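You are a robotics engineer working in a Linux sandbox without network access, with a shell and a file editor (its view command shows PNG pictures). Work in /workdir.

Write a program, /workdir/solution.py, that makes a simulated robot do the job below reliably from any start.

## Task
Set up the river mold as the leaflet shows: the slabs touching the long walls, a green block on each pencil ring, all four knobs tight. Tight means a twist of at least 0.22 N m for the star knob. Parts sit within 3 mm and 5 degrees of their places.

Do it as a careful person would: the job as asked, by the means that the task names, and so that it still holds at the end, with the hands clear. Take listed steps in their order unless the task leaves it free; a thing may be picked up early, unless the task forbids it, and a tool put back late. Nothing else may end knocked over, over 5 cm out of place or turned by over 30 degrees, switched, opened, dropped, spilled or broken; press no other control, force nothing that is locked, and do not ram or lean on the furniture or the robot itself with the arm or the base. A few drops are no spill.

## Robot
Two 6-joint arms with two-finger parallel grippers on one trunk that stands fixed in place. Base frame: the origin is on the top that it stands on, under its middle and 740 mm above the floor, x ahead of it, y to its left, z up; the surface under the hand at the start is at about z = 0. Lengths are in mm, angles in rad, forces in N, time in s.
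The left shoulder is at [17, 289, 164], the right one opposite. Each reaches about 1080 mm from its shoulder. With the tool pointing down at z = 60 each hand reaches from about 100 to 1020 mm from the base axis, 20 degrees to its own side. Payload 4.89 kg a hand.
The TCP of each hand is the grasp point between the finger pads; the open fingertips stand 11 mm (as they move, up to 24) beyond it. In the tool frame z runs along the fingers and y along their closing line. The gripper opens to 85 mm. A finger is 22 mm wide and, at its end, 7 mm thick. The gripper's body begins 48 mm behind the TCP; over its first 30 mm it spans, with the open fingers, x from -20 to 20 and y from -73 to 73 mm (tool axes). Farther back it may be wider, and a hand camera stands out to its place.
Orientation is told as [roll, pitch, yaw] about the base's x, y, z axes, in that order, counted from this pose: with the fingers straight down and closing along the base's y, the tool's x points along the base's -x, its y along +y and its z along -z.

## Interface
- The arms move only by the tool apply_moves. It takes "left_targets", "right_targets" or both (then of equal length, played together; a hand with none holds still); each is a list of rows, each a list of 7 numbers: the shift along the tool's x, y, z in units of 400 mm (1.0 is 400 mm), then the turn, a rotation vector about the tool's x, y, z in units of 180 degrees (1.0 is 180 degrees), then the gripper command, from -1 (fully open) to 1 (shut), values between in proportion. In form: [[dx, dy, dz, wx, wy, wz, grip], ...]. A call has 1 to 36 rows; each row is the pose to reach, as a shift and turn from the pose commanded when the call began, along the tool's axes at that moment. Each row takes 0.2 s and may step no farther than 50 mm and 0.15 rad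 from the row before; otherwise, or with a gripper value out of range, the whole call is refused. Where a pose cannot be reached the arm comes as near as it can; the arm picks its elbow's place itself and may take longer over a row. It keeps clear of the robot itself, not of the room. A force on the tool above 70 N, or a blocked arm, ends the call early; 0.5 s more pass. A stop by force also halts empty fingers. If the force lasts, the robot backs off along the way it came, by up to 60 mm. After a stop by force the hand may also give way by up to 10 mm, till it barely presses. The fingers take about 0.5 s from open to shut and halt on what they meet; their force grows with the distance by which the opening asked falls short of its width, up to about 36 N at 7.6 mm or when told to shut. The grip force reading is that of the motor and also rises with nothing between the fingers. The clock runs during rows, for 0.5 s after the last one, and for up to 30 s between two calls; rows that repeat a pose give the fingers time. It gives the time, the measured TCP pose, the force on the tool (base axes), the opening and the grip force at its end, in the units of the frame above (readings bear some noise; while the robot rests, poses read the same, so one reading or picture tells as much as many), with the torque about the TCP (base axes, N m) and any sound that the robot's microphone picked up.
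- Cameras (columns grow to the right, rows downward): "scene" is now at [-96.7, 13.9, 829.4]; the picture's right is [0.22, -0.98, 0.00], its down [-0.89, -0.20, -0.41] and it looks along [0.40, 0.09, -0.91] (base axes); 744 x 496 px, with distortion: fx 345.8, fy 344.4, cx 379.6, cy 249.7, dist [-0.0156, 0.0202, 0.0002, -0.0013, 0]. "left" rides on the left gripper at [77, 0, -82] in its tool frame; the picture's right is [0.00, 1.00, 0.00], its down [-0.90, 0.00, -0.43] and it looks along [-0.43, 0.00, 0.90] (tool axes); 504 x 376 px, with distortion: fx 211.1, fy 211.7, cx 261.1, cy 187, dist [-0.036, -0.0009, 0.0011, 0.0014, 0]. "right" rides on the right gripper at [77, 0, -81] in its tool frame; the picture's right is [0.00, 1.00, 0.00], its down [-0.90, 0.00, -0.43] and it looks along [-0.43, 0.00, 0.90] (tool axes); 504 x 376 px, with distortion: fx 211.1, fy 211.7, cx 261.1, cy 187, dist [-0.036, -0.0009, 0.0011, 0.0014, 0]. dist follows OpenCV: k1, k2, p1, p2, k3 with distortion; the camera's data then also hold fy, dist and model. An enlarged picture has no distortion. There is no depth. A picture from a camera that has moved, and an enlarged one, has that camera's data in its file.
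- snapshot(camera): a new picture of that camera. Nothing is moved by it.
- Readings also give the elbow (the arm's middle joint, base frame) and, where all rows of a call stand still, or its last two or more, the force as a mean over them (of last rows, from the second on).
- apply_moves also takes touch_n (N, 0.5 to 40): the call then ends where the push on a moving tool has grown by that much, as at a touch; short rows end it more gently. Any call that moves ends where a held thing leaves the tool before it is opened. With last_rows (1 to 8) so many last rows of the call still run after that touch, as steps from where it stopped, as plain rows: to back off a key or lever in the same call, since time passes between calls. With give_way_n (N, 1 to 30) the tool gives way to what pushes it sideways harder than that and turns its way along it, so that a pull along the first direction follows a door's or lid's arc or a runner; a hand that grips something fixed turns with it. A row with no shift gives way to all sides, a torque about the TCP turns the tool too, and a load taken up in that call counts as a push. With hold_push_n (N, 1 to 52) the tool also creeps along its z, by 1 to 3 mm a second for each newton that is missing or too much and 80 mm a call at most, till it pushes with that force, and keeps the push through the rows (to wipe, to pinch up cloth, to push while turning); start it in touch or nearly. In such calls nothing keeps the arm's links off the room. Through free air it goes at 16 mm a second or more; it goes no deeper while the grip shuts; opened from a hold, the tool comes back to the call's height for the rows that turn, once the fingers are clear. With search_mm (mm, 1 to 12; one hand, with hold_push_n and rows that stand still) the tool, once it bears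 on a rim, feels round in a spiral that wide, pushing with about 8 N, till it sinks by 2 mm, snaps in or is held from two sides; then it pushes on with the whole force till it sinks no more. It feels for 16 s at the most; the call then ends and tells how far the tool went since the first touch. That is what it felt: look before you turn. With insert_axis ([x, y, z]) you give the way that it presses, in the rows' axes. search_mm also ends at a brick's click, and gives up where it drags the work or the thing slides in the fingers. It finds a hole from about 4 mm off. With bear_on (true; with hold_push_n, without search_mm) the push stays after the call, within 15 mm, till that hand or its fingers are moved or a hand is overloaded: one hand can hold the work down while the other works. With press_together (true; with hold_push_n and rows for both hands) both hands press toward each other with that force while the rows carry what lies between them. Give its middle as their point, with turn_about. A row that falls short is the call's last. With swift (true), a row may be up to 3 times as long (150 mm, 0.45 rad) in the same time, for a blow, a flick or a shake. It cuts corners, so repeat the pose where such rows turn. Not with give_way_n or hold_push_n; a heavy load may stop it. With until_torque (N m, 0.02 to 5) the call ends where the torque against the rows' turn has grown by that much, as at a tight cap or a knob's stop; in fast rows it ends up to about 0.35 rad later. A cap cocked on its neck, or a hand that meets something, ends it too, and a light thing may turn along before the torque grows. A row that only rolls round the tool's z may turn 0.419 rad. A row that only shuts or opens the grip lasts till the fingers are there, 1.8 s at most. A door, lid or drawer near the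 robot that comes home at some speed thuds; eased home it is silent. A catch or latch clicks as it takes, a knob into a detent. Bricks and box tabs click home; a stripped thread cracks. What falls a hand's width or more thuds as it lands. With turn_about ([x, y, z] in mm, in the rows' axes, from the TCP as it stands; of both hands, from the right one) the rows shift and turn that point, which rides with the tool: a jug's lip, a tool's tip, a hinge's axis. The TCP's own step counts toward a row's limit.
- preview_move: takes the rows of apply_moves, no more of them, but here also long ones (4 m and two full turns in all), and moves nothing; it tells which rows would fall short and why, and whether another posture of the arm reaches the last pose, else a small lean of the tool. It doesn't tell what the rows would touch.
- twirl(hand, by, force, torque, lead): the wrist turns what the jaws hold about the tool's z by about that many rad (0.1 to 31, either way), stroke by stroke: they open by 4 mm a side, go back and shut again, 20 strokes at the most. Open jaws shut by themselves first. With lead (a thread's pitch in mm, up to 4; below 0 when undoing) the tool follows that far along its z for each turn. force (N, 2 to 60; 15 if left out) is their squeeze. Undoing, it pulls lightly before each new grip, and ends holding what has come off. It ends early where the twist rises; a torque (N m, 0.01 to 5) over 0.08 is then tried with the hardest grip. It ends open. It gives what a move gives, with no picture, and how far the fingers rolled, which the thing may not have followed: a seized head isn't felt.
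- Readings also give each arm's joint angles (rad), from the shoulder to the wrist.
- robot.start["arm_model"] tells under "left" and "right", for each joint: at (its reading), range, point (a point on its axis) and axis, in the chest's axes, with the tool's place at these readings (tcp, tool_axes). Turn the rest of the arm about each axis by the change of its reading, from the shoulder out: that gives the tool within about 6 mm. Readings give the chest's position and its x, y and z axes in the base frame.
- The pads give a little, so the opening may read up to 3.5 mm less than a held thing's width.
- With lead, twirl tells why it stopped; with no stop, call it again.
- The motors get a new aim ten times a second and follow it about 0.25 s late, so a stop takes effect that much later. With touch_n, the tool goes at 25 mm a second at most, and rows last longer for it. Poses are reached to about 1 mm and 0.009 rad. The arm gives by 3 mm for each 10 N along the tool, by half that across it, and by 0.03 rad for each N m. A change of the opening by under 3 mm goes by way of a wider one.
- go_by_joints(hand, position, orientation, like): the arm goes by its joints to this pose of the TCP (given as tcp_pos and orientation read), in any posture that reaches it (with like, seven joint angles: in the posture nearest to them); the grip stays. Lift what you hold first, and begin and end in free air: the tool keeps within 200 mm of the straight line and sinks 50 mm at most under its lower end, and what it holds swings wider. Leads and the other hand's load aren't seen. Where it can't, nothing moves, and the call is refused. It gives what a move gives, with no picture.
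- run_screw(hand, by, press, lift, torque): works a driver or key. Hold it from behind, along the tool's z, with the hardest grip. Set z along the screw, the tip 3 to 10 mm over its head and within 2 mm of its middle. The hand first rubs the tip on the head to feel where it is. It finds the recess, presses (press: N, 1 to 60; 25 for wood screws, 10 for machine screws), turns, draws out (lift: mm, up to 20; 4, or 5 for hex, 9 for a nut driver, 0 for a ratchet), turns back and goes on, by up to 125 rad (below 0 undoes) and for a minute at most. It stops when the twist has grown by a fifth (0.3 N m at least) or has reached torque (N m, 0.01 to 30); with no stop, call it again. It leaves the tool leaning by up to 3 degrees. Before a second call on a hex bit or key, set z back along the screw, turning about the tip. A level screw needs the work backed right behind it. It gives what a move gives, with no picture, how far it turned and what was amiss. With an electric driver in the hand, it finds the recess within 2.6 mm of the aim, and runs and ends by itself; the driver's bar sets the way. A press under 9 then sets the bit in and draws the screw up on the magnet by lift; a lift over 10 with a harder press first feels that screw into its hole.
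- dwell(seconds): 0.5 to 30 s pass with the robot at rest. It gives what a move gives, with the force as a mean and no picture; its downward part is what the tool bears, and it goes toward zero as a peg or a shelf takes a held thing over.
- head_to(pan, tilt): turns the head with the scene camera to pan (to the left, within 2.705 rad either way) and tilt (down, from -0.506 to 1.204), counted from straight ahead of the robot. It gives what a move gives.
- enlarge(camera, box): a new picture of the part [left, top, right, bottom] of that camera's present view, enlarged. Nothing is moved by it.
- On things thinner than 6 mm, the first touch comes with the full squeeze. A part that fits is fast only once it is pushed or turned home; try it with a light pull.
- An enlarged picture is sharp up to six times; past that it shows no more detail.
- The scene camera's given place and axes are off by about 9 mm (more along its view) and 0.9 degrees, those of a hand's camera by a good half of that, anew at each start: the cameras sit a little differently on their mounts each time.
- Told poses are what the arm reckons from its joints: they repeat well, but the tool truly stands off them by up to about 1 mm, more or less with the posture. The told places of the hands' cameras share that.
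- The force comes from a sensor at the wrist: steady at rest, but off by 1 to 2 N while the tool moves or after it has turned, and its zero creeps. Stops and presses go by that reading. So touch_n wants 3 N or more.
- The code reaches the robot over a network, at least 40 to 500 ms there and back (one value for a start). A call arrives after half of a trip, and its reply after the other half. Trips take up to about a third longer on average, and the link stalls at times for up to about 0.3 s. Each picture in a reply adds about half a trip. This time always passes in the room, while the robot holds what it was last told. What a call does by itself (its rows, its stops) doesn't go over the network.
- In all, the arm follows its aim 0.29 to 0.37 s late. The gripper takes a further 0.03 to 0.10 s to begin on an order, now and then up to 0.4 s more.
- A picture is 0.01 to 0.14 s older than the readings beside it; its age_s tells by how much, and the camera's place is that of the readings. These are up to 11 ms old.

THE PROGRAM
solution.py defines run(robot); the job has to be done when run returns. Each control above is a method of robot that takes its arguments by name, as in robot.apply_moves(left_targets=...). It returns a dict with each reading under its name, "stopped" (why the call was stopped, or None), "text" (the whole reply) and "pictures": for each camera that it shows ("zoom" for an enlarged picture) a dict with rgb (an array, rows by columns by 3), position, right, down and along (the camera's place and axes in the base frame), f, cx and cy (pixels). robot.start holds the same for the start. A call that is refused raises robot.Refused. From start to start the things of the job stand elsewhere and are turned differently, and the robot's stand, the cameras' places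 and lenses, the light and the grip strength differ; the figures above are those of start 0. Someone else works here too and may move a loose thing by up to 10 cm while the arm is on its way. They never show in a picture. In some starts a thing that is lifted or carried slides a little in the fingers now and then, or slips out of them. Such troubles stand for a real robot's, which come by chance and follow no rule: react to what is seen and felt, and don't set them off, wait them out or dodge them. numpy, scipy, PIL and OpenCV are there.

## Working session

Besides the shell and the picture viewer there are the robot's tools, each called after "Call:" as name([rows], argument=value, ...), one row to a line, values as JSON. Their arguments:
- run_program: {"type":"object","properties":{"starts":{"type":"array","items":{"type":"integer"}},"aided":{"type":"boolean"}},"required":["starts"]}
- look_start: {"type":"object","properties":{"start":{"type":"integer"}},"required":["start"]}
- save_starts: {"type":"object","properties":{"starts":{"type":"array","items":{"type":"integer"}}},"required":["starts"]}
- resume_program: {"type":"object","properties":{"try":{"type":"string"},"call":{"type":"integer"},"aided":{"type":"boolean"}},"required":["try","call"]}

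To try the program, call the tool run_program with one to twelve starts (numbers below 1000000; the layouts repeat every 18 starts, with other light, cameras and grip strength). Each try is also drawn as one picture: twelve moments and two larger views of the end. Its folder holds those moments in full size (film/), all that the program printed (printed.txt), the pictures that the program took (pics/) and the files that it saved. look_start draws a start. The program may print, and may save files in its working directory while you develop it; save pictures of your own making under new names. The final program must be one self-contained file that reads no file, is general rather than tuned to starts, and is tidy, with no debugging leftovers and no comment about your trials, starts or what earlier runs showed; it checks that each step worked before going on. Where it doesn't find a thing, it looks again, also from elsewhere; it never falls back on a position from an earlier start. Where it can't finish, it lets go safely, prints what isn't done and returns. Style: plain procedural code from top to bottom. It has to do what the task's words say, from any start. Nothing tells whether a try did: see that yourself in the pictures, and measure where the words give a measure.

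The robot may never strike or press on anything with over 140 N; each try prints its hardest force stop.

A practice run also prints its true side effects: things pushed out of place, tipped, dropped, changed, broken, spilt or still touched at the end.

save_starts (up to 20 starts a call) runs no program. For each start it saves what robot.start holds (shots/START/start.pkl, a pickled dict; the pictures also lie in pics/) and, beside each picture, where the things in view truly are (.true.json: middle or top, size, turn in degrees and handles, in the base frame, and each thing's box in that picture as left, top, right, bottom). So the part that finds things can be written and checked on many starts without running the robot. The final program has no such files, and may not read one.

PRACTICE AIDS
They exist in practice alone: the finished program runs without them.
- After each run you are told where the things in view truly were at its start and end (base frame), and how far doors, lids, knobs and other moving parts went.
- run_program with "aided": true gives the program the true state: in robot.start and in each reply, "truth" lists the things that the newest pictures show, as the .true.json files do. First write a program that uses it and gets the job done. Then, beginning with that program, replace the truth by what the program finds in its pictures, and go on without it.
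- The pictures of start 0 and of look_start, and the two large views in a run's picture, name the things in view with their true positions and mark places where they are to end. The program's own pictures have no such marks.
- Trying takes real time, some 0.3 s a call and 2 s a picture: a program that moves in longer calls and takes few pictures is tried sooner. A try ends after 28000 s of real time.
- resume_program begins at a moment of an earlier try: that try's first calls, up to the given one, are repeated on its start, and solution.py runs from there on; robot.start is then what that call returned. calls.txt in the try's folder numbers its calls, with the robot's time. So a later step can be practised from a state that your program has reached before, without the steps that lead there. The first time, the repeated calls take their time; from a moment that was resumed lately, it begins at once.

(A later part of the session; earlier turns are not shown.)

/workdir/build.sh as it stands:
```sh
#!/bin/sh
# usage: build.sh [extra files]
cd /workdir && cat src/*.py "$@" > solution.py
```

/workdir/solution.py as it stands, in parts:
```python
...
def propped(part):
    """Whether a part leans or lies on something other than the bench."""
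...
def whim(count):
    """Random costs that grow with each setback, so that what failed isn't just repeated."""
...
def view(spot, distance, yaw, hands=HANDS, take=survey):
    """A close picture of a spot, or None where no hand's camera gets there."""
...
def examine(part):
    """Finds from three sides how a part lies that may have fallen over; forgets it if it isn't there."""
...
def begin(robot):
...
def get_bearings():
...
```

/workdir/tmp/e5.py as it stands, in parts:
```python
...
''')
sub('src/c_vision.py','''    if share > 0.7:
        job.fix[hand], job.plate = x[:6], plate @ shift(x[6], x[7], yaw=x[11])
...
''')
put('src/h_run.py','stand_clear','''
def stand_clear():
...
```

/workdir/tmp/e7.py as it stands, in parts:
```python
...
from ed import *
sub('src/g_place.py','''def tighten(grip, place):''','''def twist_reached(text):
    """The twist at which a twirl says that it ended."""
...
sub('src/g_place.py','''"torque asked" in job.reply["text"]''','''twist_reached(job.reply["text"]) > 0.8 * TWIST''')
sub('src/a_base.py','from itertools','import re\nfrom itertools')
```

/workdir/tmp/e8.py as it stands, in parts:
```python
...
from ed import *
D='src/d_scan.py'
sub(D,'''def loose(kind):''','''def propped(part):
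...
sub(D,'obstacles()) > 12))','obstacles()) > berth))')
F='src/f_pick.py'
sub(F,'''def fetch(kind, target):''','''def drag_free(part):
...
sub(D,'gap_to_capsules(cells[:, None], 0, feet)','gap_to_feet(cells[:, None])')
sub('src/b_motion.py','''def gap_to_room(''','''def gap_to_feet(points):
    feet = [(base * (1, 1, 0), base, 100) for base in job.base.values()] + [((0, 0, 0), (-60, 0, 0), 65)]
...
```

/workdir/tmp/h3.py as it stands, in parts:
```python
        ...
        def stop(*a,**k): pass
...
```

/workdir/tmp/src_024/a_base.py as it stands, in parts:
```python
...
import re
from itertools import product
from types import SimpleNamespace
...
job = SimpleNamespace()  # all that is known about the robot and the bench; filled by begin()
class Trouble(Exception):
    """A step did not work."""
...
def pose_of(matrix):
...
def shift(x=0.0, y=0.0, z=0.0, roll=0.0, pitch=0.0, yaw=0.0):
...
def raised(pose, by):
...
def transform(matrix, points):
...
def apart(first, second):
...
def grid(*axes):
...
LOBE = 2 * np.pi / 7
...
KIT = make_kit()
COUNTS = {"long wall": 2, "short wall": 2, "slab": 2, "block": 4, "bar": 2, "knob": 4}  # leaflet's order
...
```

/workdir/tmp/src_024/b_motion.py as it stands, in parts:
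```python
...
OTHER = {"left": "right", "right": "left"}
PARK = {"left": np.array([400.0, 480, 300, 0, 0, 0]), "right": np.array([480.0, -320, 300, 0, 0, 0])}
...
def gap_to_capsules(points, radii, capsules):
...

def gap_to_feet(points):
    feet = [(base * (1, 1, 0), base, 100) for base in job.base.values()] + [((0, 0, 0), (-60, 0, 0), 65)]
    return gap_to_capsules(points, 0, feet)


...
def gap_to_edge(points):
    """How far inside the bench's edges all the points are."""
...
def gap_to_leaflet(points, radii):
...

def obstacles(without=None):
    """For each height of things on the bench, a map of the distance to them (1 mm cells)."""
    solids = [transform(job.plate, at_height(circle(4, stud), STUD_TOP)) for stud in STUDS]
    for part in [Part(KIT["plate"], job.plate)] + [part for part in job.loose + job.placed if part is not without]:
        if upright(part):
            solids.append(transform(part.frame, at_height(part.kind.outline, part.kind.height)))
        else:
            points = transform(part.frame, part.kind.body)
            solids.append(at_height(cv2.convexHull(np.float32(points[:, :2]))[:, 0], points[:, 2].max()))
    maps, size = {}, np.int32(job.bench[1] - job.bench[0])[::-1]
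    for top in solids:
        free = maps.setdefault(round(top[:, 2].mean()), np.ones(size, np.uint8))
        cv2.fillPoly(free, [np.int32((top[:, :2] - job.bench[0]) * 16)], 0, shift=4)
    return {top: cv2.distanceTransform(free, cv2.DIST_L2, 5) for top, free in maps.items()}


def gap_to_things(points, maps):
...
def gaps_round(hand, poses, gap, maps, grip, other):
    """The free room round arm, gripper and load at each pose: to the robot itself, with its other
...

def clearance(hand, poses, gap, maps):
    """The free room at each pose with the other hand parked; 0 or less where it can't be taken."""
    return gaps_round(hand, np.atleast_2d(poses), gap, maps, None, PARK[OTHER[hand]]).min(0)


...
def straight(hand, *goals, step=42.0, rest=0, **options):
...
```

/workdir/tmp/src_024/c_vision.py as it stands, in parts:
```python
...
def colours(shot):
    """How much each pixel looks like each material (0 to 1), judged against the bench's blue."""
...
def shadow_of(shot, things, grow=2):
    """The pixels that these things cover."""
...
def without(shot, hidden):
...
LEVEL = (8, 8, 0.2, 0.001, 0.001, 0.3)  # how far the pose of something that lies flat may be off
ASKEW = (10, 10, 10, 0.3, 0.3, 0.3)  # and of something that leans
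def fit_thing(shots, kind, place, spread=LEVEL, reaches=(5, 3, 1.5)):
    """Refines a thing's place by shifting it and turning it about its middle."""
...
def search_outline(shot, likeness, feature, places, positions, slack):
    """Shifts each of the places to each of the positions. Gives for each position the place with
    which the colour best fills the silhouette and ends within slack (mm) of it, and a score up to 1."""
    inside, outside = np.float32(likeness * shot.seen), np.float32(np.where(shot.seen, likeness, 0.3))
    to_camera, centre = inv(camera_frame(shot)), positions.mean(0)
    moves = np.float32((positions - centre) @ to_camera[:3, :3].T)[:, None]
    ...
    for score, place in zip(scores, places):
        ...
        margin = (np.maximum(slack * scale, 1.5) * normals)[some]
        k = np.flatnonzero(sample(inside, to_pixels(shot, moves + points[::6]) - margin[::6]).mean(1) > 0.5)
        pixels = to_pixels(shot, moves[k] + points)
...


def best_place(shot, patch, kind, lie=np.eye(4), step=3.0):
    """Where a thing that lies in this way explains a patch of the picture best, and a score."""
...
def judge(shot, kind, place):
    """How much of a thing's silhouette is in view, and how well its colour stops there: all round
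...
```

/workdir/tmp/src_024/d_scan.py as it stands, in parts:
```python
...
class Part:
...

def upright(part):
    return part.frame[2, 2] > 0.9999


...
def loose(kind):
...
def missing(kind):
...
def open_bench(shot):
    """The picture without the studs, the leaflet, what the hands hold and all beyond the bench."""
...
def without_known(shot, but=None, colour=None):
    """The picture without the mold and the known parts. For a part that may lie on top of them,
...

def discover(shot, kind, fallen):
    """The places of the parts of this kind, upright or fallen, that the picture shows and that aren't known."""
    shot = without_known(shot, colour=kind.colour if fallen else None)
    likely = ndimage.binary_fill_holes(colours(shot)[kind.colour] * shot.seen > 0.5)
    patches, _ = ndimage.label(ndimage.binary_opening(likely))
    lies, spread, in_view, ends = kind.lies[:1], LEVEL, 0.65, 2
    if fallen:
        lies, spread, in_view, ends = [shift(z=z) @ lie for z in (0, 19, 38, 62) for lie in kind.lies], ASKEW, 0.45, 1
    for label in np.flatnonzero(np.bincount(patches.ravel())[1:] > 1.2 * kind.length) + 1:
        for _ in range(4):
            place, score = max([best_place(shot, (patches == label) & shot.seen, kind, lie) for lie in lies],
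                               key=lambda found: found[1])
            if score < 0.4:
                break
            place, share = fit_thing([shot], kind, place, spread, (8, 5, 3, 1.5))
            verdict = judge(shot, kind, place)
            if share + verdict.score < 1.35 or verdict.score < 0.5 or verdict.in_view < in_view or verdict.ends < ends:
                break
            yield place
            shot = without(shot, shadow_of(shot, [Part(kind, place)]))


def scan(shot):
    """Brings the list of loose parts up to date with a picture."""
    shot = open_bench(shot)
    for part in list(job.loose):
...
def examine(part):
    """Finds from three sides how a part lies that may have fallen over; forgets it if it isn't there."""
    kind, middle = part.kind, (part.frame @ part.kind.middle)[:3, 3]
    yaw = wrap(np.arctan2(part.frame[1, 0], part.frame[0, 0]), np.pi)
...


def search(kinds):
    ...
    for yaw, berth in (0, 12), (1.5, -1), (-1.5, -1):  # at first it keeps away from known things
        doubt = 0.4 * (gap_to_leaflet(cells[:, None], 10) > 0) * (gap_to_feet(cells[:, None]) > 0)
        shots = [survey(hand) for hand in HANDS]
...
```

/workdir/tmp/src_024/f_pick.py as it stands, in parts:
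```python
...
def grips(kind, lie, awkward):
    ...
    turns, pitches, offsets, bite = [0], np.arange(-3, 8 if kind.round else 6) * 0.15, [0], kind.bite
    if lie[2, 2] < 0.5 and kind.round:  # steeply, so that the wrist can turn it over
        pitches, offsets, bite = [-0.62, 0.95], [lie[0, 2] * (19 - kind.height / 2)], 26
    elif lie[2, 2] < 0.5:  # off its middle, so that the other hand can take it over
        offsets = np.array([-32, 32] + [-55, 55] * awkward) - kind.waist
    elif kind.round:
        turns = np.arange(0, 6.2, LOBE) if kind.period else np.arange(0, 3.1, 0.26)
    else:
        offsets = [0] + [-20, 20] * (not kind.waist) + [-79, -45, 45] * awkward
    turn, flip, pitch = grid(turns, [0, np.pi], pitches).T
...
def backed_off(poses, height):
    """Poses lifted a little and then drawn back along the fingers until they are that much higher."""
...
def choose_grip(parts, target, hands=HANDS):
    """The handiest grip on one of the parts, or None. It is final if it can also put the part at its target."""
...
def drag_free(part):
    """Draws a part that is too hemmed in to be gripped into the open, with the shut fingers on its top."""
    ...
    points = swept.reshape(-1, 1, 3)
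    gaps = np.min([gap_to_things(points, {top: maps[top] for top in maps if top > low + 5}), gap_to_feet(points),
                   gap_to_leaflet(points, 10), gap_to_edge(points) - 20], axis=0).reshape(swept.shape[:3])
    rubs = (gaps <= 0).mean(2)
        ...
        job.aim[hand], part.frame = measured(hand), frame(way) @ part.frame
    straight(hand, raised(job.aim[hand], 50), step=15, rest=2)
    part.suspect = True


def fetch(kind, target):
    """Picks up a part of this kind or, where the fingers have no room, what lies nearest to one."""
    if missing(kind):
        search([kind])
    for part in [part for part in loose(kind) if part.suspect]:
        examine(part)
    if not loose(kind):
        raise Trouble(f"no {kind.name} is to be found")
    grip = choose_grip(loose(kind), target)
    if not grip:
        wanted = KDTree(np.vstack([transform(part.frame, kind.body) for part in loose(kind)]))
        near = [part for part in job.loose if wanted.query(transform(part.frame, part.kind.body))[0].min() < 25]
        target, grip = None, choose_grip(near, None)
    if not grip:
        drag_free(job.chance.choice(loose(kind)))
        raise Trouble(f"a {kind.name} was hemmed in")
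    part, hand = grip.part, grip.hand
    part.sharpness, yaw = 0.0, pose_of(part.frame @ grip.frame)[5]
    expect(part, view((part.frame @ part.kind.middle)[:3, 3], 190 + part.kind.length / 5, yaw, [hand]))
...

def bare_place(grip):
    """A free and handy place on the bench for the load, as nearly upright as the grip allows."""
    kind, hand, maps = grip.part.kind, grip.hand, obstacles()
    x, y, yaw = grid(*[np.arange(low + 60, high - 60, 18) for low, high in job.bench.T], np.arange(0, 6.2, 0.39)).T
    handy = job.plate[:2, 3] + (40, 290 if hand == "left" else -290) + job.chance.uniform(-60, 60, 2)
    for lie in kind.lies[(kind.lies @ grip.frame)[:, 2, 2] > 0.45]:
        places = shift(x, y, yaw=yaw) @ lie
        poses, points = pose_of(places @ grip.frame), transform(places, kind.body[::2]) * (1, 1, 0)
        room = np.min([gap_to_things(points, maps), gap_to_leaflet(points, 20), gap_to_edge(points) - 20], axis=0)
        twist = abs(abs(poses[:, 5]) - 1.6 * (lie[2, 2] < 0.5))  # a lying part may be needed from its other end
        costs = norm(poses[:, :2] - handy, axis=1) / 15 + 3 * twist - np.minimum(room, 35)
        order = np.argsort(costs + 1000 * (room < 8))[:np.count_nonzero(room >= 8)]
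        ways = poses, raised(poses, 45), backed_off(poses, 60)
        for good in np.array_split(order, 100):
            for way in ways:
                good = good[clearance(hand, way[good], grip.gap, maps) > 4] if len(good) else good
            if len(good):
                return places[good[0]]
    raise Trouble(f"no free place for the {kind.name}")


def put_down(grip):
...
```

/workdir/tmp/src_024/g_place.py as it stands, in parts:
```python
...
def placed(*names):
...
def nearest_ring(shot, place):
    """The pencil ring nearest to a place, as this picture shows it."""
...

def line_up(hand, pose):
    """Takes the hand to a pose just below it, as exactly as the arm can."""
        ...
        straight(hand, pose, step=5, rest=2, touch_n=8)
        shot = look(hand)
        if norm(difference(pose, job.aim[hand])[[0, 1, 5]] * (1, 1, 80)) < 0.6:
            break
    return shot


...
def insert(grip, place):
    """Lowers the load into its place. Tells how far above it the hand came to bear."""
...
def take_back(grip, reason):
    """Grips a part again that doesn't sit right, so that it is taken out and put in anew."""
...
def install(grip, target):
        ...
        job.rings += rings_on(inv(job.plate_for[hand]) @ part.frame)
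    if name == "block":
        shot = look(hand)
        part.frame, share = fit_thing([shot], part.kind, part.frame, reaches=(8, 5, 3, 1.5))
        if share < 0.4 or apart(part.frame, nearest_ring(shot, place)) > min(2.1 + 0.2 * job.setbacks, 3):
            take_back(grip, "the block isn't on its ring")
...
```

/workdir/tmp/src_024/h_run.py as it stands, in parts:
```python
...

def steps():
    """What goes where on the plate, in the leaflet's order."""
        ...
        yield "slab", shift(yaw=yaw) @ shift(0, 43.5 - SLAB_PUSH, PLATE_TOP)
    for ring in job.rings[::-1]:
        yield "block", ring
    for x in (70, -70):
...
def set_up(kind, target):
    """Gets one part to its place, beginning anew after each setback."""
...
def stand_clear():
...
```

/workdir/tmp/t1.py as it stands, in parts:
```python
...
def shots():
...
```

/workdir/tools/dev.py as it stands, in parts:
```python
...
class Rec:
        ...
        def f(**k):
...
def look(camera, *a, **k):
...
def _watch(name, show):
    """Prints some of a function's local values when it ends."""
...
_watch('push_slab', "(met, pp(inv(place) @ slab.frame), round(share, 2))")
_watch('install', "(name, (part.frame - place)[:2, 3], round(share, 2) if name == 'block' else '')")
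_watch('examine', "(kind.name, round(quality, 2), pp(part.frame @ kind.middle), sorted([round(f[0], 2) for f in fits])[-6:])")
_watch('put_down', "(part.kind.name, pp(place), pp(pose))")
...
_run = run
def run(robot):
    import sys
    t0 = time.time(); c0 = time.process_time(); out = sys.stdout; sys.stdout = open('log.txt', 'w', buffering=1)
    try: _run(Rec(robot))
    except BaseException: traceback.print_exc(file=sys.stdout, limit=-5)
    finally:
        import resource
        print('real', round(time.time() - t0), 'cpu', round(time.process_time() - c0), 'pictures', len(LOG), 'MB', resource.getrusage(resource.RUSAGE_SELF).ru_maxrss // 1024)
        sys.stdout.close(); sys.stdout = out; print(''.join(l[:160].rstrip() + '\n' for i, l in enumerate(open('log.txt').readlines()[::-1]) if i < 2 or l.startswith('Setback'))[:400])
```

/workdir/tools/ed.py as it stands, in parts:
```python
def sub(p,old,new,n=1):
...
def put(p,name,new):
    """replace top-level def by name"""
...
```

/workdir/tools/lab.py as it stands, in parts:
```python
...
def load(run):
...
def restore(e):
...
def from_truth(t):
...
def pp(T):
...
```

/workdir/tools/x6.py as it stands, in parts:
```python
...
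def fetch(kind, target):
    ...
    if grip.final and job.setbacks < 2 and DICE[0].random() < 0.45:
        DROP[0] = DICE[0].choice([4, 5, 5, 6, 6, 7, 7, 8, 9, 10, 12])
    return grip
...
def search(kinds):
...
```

View /workdir/tmp/m1.png

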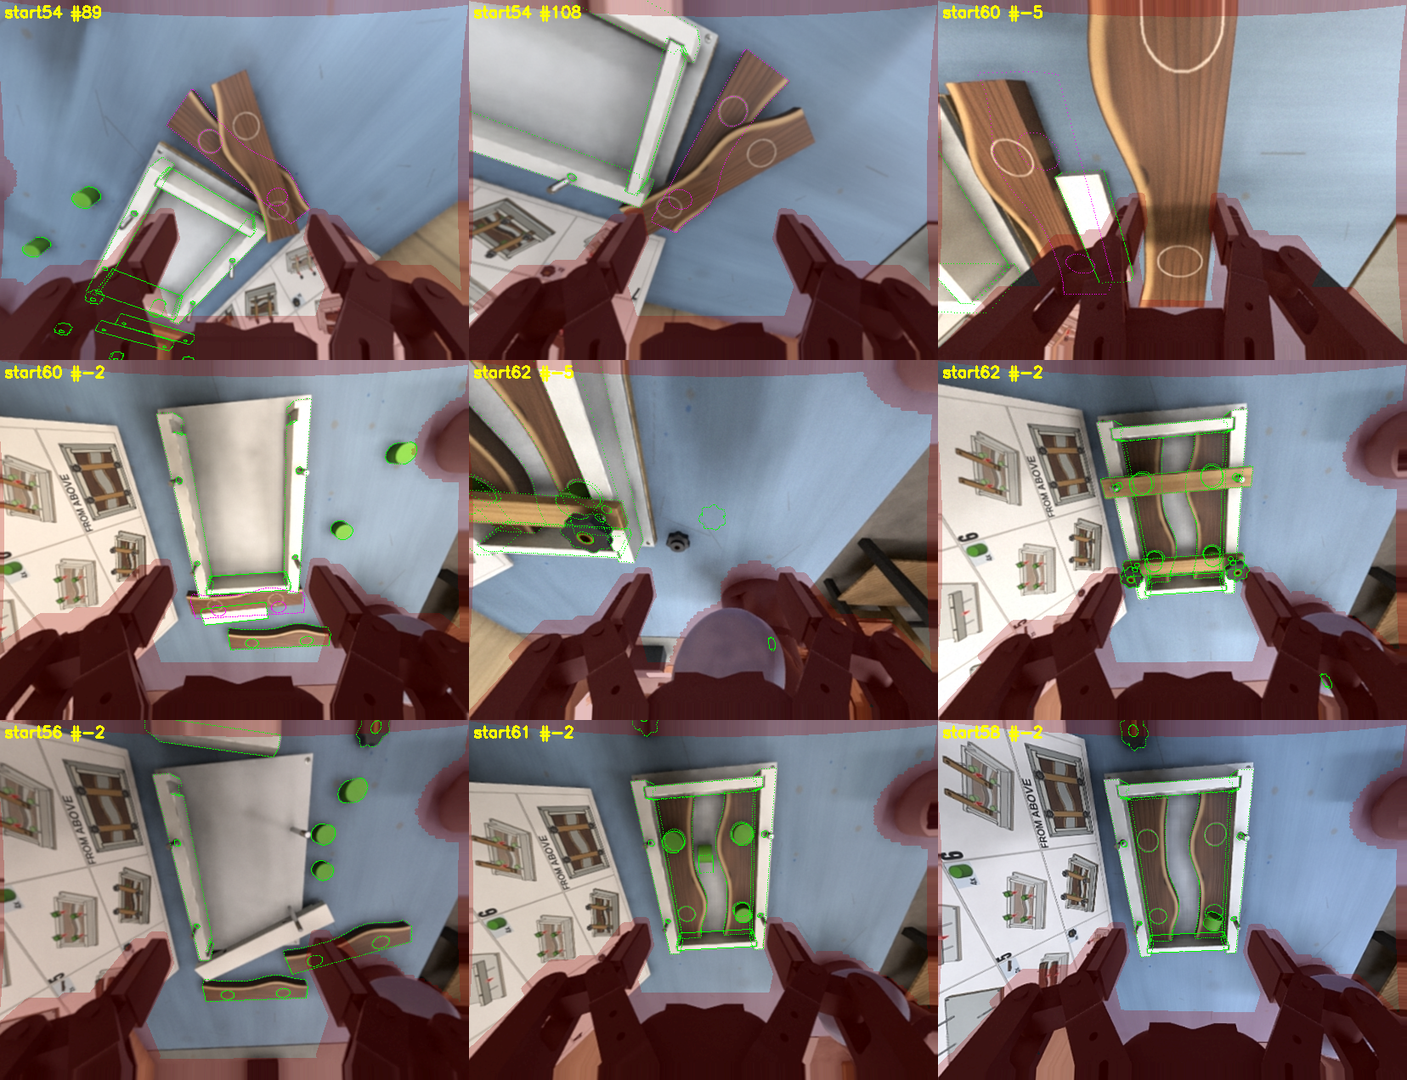

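```bash
cd /workdir && cat > tmp/h4.py <<'E'
from lab import *
import tracemalloc
L=load('024_start54')
k=[k for k,e in enumerate(L) if 'put_down' in e['by']][2]
s=restore(L[k]); g=job.grip['right']; tracemalloc.start(); t0=time.time(); place=bare_place(g); print(tracemalloc.get_traced_memory()[1]/1e6,time.time()-t0); tracemalloc.stop()
pose=raised(pose_of(place@g.frame),28+25.8); print(pp(place),pp(pose),pp(job.aim['right']))
print(gaps_round('right',np.array([job.aim['right'],pose]),g.width,obstacles(),g,job.aim['left']))
# slab on slab
kind=KIT['slab']
for k in range(60,109):
    if L[k]['shot'].camera=='scene': continue
    s=open_bench(restore(L[k])); T=[t for t in L[k]['truth'] if t['name']=='walnut slab' and t['centre'][2]>20]
    if not T: continue
    p=from_truth(T[0]); s2=without_known(s,colour='wood')
    v=judge(s2,kind,p.frame)
    if v.in_view<.45: continue
    pl,sh=fit_thing([s2],kind,p.frame,ASKEW,(8,5,3,1.5)); v=judge(s2,kind,pl)
    patch=shadow_of(s2,[p],10)
    b,sc=max([best_place(s2,patch,kind,shift(z=z)@lie) for z in (0,19) for lie in kind.lies],key=lambda f:f[1])
    print(k,[q.doubted for q in loose(kind)],round(sh,2),{a:round(b_,2) for a,b_ in vars(v).items()},round(sc,2),pp(b@kind.middle).round())
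E
./py tmp/h4.py
```

```text
522.949606 1.8411023616790771
[ 174.   -232.      0.      0.      0.     67.04] [ 196.68 -161.64   80.94    0.      0.05   67.04] [315.44 301.59 100.    -0.03   0.09 172.99]
[[34.72 -3.51]
 [39.1  39.1 ]
 [18.42 42.23]]
60 [True] 0.96 {'in_view': 0.88, 'ends': 2, 'score': 0.62, 'lenient': 0.62} 0.66 [390. 302.  10.   0.   0. 174.]
64 [True] 0.86 {'in_view': 1.0, 'ends': 2, 'score': 0.61, 'lenient': 0.61} 0.65 [402. 302.  29.   0.   0. -34.]
67 [True] 0.66 {'in_view': 1.0, 'ends': 2, 'score': 0.61, 'lenient': 0.61} 0.63 [402. 305.  29.   0.   0. -34.]
69 [False] 0.87 {'in_view': 0.45, 'ends': 2, 'score': 0.75, 'lenient': 0.89} 0.39 [402. 305.  29.   0.   0. -34.]
73 [True] 0.72 {'in_view': 0.84, 'ends': 2, 'score': 0.61, 'lenient': 0.61} 0.57 [393. 305.  10.   0.   0. 174.]
77 [True] 0.71 {'in_view': 0.89, 'ends': 2, 'score': 0.64, 'lenient': 0.64} 0.51 [411. 314.  10.   0.   0. -34.]
79 [True] 0.73 {'in_view': 0.83, 'ends': 2, 'score': 0.14, 'lenient': 0.64} 0.5 [405. 320.  10.   0.   0. -34.]
81 [True] 0.76 {'in_view': 0.64, 'ends': 1, 'score': 0.7, 'lenient': 0.7} 0.35 [408. 332.  10.   0.   0. -34.]
85 [True] 0.79 {'in_view': 0.84, 'ends': 1, 'score': 0.6, 'lenient': 0.6} 0.55 [405. 326.  10.   0.   0. -34.]
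86 [True] 0.87 {'in_view': 1.0, 'ends': 2, 'score': 0.61, 'lenient': 0.61} 0.68 [402. 302.  29.   0.   0. -34.]
89 [True] 0.99 {'in_view': 0.99, 'ends': 2, 'score': 0.65, 'lenient': 0.65} 0.7 [402. 302.  29.   0.   0. -34.]
91 [False] 1.0 {'in_view': 0.54, 'ends': 2, 'score': 0.96, 'lenient': 0.99} 0.51 [402. 302.  29.   0.   0. -34.]
101 [True] 0.73 {'in_view': 0.75, 'ends': 1, 'score': 0.55, 'lenient': 0.55} 0.68 [390. 302.  10.   0.   0. 174.]
105 [True] 0.86 {'in_view': 0.5, 'ends': 1, 'score': 0.48, 'lenient': 0.48} 0.43 [408. 278.  32. -90.   0.  -6.]
108 [True] 0.59 {'in_view': 0.89, 'ends': 2, 'score': 0.48, 'lenient': 0.48} 0.59 [393. 305.  10.   0.   0. 174.]
```

```bash
cd /workdir && cat > tmp/h4.py <<'E'
from lab import *
L=load('024_start54')
kind=KIT['slab']
_bp,_ft,_j=S.best_place,S.fit_thing,S.judge
def ft(shots,k,place,*a,**kw):
    r=_ft(shots,k,place,*a,**kw)
    if k is kind: print('  fit',pp(place@k.middle).round(),'->',pp(r[0]@k.middle).round(),round(r[1],2),{a:round(b_,2) for a,b_ in vars(_j(shots[0],k,r[0])).items()})
    return r
S.fit_thing=ft
for k in (64,86,89,91):
    s=restore(L[k]); print(k,job.upset,missing(kind)); scan(s); print([pp(p.frame).round() for p in loose(kind)])
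E
./py tmp/h4.py
```

```text
64 True 1
  fit [391. 302.  10.  -0.  -0. 173.] -> [391. 301.  10.  -0.  -0. 172.] 0.66 {'in_view': 0.81, 'ends': 2, 'score': 0.61, 'lenient': 0.61}
[array([391., 302.,  -0.,  -0.,  -0., 173.])]
86 True 1
  fit [391. 302.  10.  -0.  -0. 173.] -> [391. 301.  10.  -0.  -0. 172.] 0.68 {'in_view': 0.8, 'ends': 2, 'score': 0.6, 'lenient': 0.6}
[array([391., 302.,  -0.,  -0.,  -0., 173.])]
89 True 1
  fit [391. 302.  10.  -0.  -0. 173.] -> [391. 302.  10.  -0.  -0. 173.] 0.65 {'in_view': 0.85, 'ends': 2, 'score': 0.71, 'lenient': 0.71}
[array([391., 302.,  -0.,  -0.,  -0., 173.])]
91 True 1
  fit [391. 302.  10.  -0.  -0. 173.] -> [391. 301.  10.  -0.  -0. 172.] 0.64 {'in_view': 0.86, 'ends': 2, 'score': 0.65, 'lenient': 0.65}
[array([391., 302.,  -0.,  -0.,  -0., 173.])]
```

```bash
cd /workdir && cat tools/ed.py && python3 - <<'E'
import sys; sys.path.insert(0,'tools')
from ed import *
put('src/d_scan.py','discover','''def discover(shot, kind, fallen):
    """The places of the parts of this kind, upright or fallen, that the picture shows and that aren't known."""
    def coloured(shot):
        return ndimage.binary_opening(ndimage.binary_fill_holes(colours(shot)[kind.colour] * shot.seen > 0.5))

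    whole, shot = shot, without_known(shot, colour=kind.colour if fallen else None)
    patches, _ = ndimage.label(coloured(whole if fallen else shot))
    lies, spread, least, in_view, ends = kind.lies[:1], LEVEL, 0.4, 0.65, 2
    if fallen:
        lies = [shift(z=z) @ lie for z in (0, 19, 38, 62) for lie in kind.lies]
        spread, least, in_view, ends = ASKEW, 0.2, 0.45 if kind.round else 0.35, 1
    for label in np.flatnonzero(np.bincount(patches[coloured(shot)]) > 1.2 * kind.length):
        for _ in range(4):
            place, score = max([best_place(shot, patches == label, kind, lie) for lie in lies],
                               key=lambda found: found[1])
            if score < least:
                break
            place, share = fit_thing([shot], kind, place, spread, (8, 5, 3, 1.5))
            verdict = judge(shot, kind, place)
            if share + verdict.score < 1.35 or verdict.score < 0.5 or verdict.in_view < in_view or verdict.ends < ends:
                break
            if gap_to_surroundings(middle_of(Part(kind, place))[None, None]) > 0:
                yield place
            shot = without(shot, shadow_of(shot, [Part(kind, place)]))
''')
sub('src/c_vision.py',"- margin[::6]).mean(1) > 0.5)","- margin[::6]).mean(1) > 0.3)")
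sub('src/d_scan.py','''def upright(part):''','''def middle_of(part):
    return (part.frame @ part.kind.middle)[:3, 3]


def upright(part):''')
sub('src/d_scan.py',"part.kind, (part.frame @ part.kind.middle)[:3, 3]","part.kind, middle_of(part)")
sub('src/f_pick.py',"(part.frame @ part.kind.middle)[:3, 3]","middle_of(part)",2)
put('src/b_motion.py','gap_to_feet','')
sub('src/b_motion.py','''def obstacles(''','''def gap_to_surroundings(points):
    """How far the points are from the bench's edges, the leaflet and the robot's feet."""
    feet = [(base * (1, 1, 0), base, 90) for base in job.base.values()] + [((0, 0, 0), (-60, 0, 0), 55)]
    return np.min([gap_to_edge(points), gap_to_leaflet(points, 0), gap_to_capsules(points, 0, feet)], axis=0)


def obstacles(''')
sub('src/d_scan.py',"0.4 * (gap_to_leaflet(cells[:, None], 10) > 0) * (gap_to_feet(cells[:, None]) > 0)","0.4 * (gap_to_surroundings(cells[:, None]) > 10)")
sub('src/f_pick.py','''    gaps = np.min([gap_to_things(points, {top: maps[top] for top in maps if top > low + 5}), gap_to_feet(points),
                   gap_to_leaflet(points, 10), gap_to_edge(points) - 20], axis=0).reshape(swept.shape[:3])''','''    gaps = np.minimum(gap_to_things(points, {top: maps[top] for top in maps if top > low + 5}),
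                      gap_to_surroundings(points) - 12).reshape(swept.shape[:3])''')
E
./build.sh; grep -n -B3 -A3 "def gap_to_room" src/b_motion.py
cat > tmp/h1.py <<'E'
from lab import *
# discover on the pictures after the last drop
for r,name,a,b in (('024_start54','slab',60,108),('024_start56','long wall',150,218),('023_start56','bar',-16,None),('023_start60','long wall',-16,None)):
    L=load(r); ks=[k for k,e in list(enumerate(L))[a:b] if e['shot'].camera!='scene']; out=[]; t0=time.time()
    for k in ks:
        s=restore(L[k])
        for p in job.loose: p.doubted=False
        for p in discover(open_bench(s),KIT[name],True): out.append(pp(p@KIT[name].middle).round().astype(int).tolist())
    print(r,len(ks),round(time.time()-t0),len(out),out[:9])
E
./py tmp/h1.py
```

```text
def sub(p,old,new,n=1):
    p='/workdir/'+p; s=open(p).read(); assert s.count(old)==n,(p,s.count(old),old); open(p,'w').write(s.replace(old,new))
def put(p,name,new):
    """replace top-level def by name"""
    import re
    p='/workdir/'+p; s=open(p).read(); a=s.index('def '+name+'('); m=re.search(r'\n\n+(?=\S)|\n*\Z',s[a:]); open(p,'w').write(s[:a]+new.strip('\n')+s[a+m.start():])
77-
78-
79-
80:def gap_to_room(points, radii):
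81-    """A wall stands close behind the bench, and a door with its spring gear close to its right."""
82-    (near, right), (far, _) = job.bench
83-    x, y = points[..., 0], points[..., 1]
024_start54 26 85 11 [[402, 304, 28, 5, 0, -34], [402, 302, 28, -1, 0, -34], [401, 304, 29, -1, 0, -34], [402, 305, 29, -2, 0, -33], [402, 305, 28, -2, 0, -34], [408, 327, 14, 1, 2, -31], [402, 302, 28, -1, 0, -34], [402, 304, 30, 1, 0, -34], [401, 304, 29, 0, 0, -34]]
024_start56 38 282 17 [[346, 238, 29, 89, 0, 28], [346, 237, 29, -91, 0, -152], [349, 240, 27, 91, -2, -151], [348, 236, 30, 90, 1, 29], [358, 276, 9, -90, 1, 29], [346, 237, 29, 90, 0, 28], [349, 235, 30, 90, -1, -151], [346, 239, 30, 91, -1, -152], [347, 237, 28, 92, 0, 27]]
023_start56 10 29 2 [[360, -10, 69, 1, 0, 1], [359, -9, 69, -2, -1, 1]]
023_start60 10 74 5 [[402, 306, 30, 93, 1, 151], [404, 306, 31, -91, -2, 150], [404, 305, 30, -79, 2, 151], [405, 306, 31, 89, 1, 149], [403, 305, 32, 88, 0, 150]]
```

```bash
cd /workdir && python3 - <<'E'
import sys,re; sys.path.insert(0,'tools')
from ed import *
s=open('src/b_motion.py').read(); open('src/b_motion.py','w').write(re.sub(r'\n{4,}(?=\S)','\n\n\n',s))
put('src/b_motion.py','clearance','''def clearance(hand, poses, gap, maps, grip=None):
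    """The free room at each pose with the other hand parked; 0 or less where it can't be taken."""
    return gaps_round(hand, np.atleast_2d(poses), gap, maps, grip, PARK[OTHER[hand]]).min(0)''')
put('src/f_pick.py','bare_place','''def bare_place(grip):
    """A free and handy place on the bench for the load, as nearly upright as the grip allows."""
    kind, hand, maps = grip.part.kind, grip.hand, obstacles()
    x, y, yaw = grid(*[np.arange(low + 60, high - 60, 18) for low, high in job.bench.T], np.arange(0, 6.2, 0.39)).T
    handy = job.plate[:2, 3] + (40, 290 if hand == "left" else -290) + job.chance.uniform(-60, 60, 2)
    for lie in kind.lies[(kind.lies @ grip.frame)[:, 2, 2] > 0.45]:
        places = shift(x, y, yaw=yaw) @ lie
        poses, room = pose_of(places @ grip.frame), np.zeros(len(places))
        for some in np.array_split(np.arange(len(places)), 50):
            points = transform(places[some], kind.body[::2]) * (1, 1, 0)
            room[some] = np.minimum(gap_to_things(points, maps), gap_to_surroundings(points) - 20)
        twist = abs(abs(poses[:, 5]) - 1.6 * (lie[2, 2] < 0.5))  # a lying part may be needed from its other end
        costs = norm(poses[:, :2] - handy, axis=1) / 15 + 3 * twist - np.minimum(room, 35) + 3 * whim(len(room))
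        order = np.argsort(costs + 1000 * (room < 8))[:np.count_nonzero(room >= 8)]
        ways = (poses, None), (raised(poses, 45), grip), (backed_off(poses, 60), None)
        for good in np.array_split(order, 100):
            for way, load in ways:
                good = good[clearance(hand, way[good], grip.gap, maps, load) > 4] if len(good) else good
            if len(good):
                return places[good[0]]
    raise Trouble(f"no free place for the {kind.name}")''')
sub('src/f_pick.py','''    if lie[2, 2] < 0.5 and kind.round:  # steeply, so that the wrist can turn it over
        pitches, offsets, bite = [-0.62, 0.95], [lie[0, 2] * (19 - kind.height / 2)], 26
    elif lie[2, 2] < 0.5:  # off its middle, so that the other hand can take it over
        offsets = np.array([-32, 32] + [-55, 55] * awkward) - kind.waist
    elif kind.round:
        turns = np.arange(0, 6.2, LOBE) if kind.period else np.arange(0, 3.1, 0.26)
    else:
''','''    if abs(lie[2, 2]) > 0.5 and kind.round:
        turns = np.arange(0, 6.2, LOBE) if kind.period else np.arange(0, 3.1, 0.26)
    if lie[2, 2] < 0.5 and kind.round:  # at a slant, so that the wrist can turn it over
        pitches, offsets, bite = [-0.62, 0.95] + [0, 0.3] * awkward, [lie[0, 2] * (19 - kind.height / 2)], 26
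    elif lie[2, 2] < 0.5:  # off its middle, so that the other hand can take it over
        offsets = np.array([-32, 32] + [-55, 55] * awkward) - kind.waist
    elif not kind.round:
''')
sub('src/f_pick.py','''    straight(hand, raised(job.aim[hand], 50), step=15, rest=2)
    part.suspect = True
''','''    straight(hand, raised(job.aim[hand], 50), step=15, rest=2)
''')
sub('src/f_pick.py','''    for part in [part for part in loose(kind) if part.suspect]:
        examine(part)
    if not loose(kind):
        raise Trouble(f"no {kind.name} is to be found")
    grip = choose_grip(loose(kind), target)
    if not grip:
        wanted = KDTree(np.vstack([transform(part.frame, kind.body) for part in loose(kind)]))
        near = [part for part in job.loose if wanted.query(transform(part.frame, part.kind.body))[0].min() < 25]
        target, grip = None, choose_grip(near, None)
    if not grip:
        drag_free(job.chance.choice(loose(kind)))
        raise Trouble(f"a {kind.name} was hemmed in")
    part, hand = grip.part, grip.hand
''','''    for part in [part for part in job.loose if part.suspect]:
        examine(part)
    parts = [part for part in loose(kind) if propped(part)] or loose(kind)
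    if not parts:
        raise Trouble(f"no {kind.name} is to be found")
    grip = choose_grip(parts, target)
    if not grip:
        grip, target = make_room(parts), None
    part, hand = grip.part, grip.hand
''')
sub('src/f_pick.py','''def fetch(kind, target):
    """Picks up a part of this kind or, where the fingers have no room, what lies nearest to one."""
''','''def make_room(parts):
    """A grip on something that hems these parts in. Failing that, one of them is dragged out."""
    wanted = KDTree(np.vstack([transform(part.frame, part.kind.body) for part in parts]))
    near = [part for part in job.loose if wanted.query(transform(part.frame, part.kind.body))[0].min() < 25]
    grip = choose_grip(near, None)
    if grip:
        return grip
    for part in near:
        part.suspect = True
    drag_free(job.chance.choice(parts))
    raise Trouble(f"a {parts[0].kind.name} was hemmed in")


def fetch(kind, target):
    """Picks up a part of this kind, first one that lies on top of things, or else what is in the fingers' way."""
''')
sub('src/g_place.py','''        shot = look(hand)
        part.frame, share = fit_thing([shot], part.kind, part.frame, reaches=(8, 5, 3, 1.5))
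        if share < 0.4 or apart(part.frame, nearest_ring(shot, place)) > min(2.1 + 0.2 * job.setbacks, 3):
            take_back(grip, "the block isn't on its ring")
''','''        if off_ring(look(hand), part) > min(2.1 + 0.2 * job.setbacks, 2.8):
            take_back(grip, "the block isn't on its ring")
''')
sub('src/g_place.py','''    if name == "block":
        if off_ring(look(hand), part) > min(2.1 + 0.2 * job.setbacks, 2.8):
            take_back(grip, "the block isn't on its ring")
''','''    if name == "block" and off_ring(look(hand), part) > min(2.1 + 0.2 * job.setbacks, 2.8):
        take_back(grip, "the block isn't on its ring")
''')
sub('src/g_place.py','''def line_up(''','''def off_ring(shot, block):
    """How far from its ring a picture shows a block."""
    block.frame, share = fit_thing([shot], block.kind, block.frame, reaches=(8, 5, 3, 1.5))
    return apart(block.frame, nearest_ring(shot, block.frame)) if share > 0.4 else np.inf


def line_up(''')
sub('src/h_run.py','''def steps():''','''def rings_to_redo():
    """The rings whose blocks have been moved since they were set. These blocks count as loose again."""
    for block, ring in zip(placed("block"), job.rings[::-1]):
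        shot = view(middle_of(block), 150, 0, take=look)
        if shot and off_ring(shot, block) > 2.9:
            job.placed.remove(block)
            job.loose.append(block)
            block.suspect = True
            yield ring


def steps():''')
sub('src/h_run.py',"for ring in job.rings[::-1]:\n","for ring in chain(job.rings[::-1], rings_to_redo()):\n")
sub('src/a_base.py',"import product","import chain, product")
put('src/h_run.py','run','''def run(robot):
    begin(robot)
    done = []
    try:
        get_bearings()
        search([KIT[name] for name in COUNTS])
        for name, target in steps():
            set_up(KIT[name], target)
            done = list(job.placed)
    except (Trouble, robot.Refused) as trouble:
        print(f"Stopped: {trouble}")
    finally:
        stand_clear()
    to_do = Counter(COUNTS) - Counter(part.kind.name for part in done if part in job.placed)
    print("Not in place: " + ", ".join(to_do.elements()) if to_do else "The mold is set up.")''')
sub('src/a_base.py',"import re\n","import re\nfrom collections import Counter\n")
sub('tools/dev.py','''_watch('install', "(name, (part.frame - place)[:2, 3], round(share, 2) if name == 'block' else '')")''','''_off_ring = off_ring
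def off_ring(shot, block):
    d = _off_ring(shot, block); print('OFF_RING', round(d, 2)); return d''')
sub('tools/dev.py',"pp(part.frame @ kind.middle), sorted([round(f[0], 2) for f in fits])[-6:])","pp(part.frame @ kind.middle) if fits else middle)")
sub('tools/x6.py',"[4, 5, 5, 6, 6, 7, 7, 8, 9, 10, 12]","[4, 4, 5, 5, 6]")
E
./build.sh; tail -20 src/h_run.py; awk 'length>120' solution.py; grep -rn "left the tool" runs/019*/log.txt runs/020*/log.txt runs/016*/log.txt| grep "Setback" | sed -E 's/.*stopped in row ([0-9]+).*/\1/' | sort -n | tr '\n' ' '
```

```text
    works(free_hands)
    for hand in HANDS:
        works(leave, hand)


def run(robot):
    begin(robot)
    done = []
    try:
        get_bearings()
        search([KIT[name] for name in COUNTS])
        for name, target in steps():
            set_up(KIT[name], target)
            done = list(job.placed)
    except (Trouble, robot.Refused) as trouble:
        print(f"Stopped: {trouble}")
    finally:
        stand_clear()
    to_do = Counter(COUNTS) - Counter(part.kind.name for part in done if part in job.placed)
    print("Not in place: " + ", ".join(to_do.elements()) if to_do else "The mold is set up.")
8 8 8 9 9 9 9 12 
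```

```bash
cd /workdir && rm -rf tmp/src_025; cp -r src tmp/src_025 && ./build.sh tools/x6.py tools/dev.py && ./py -c "import solution" ; rm -f runs/01[0-5]*/log.pkl.bak
```

```text
(no output)
```

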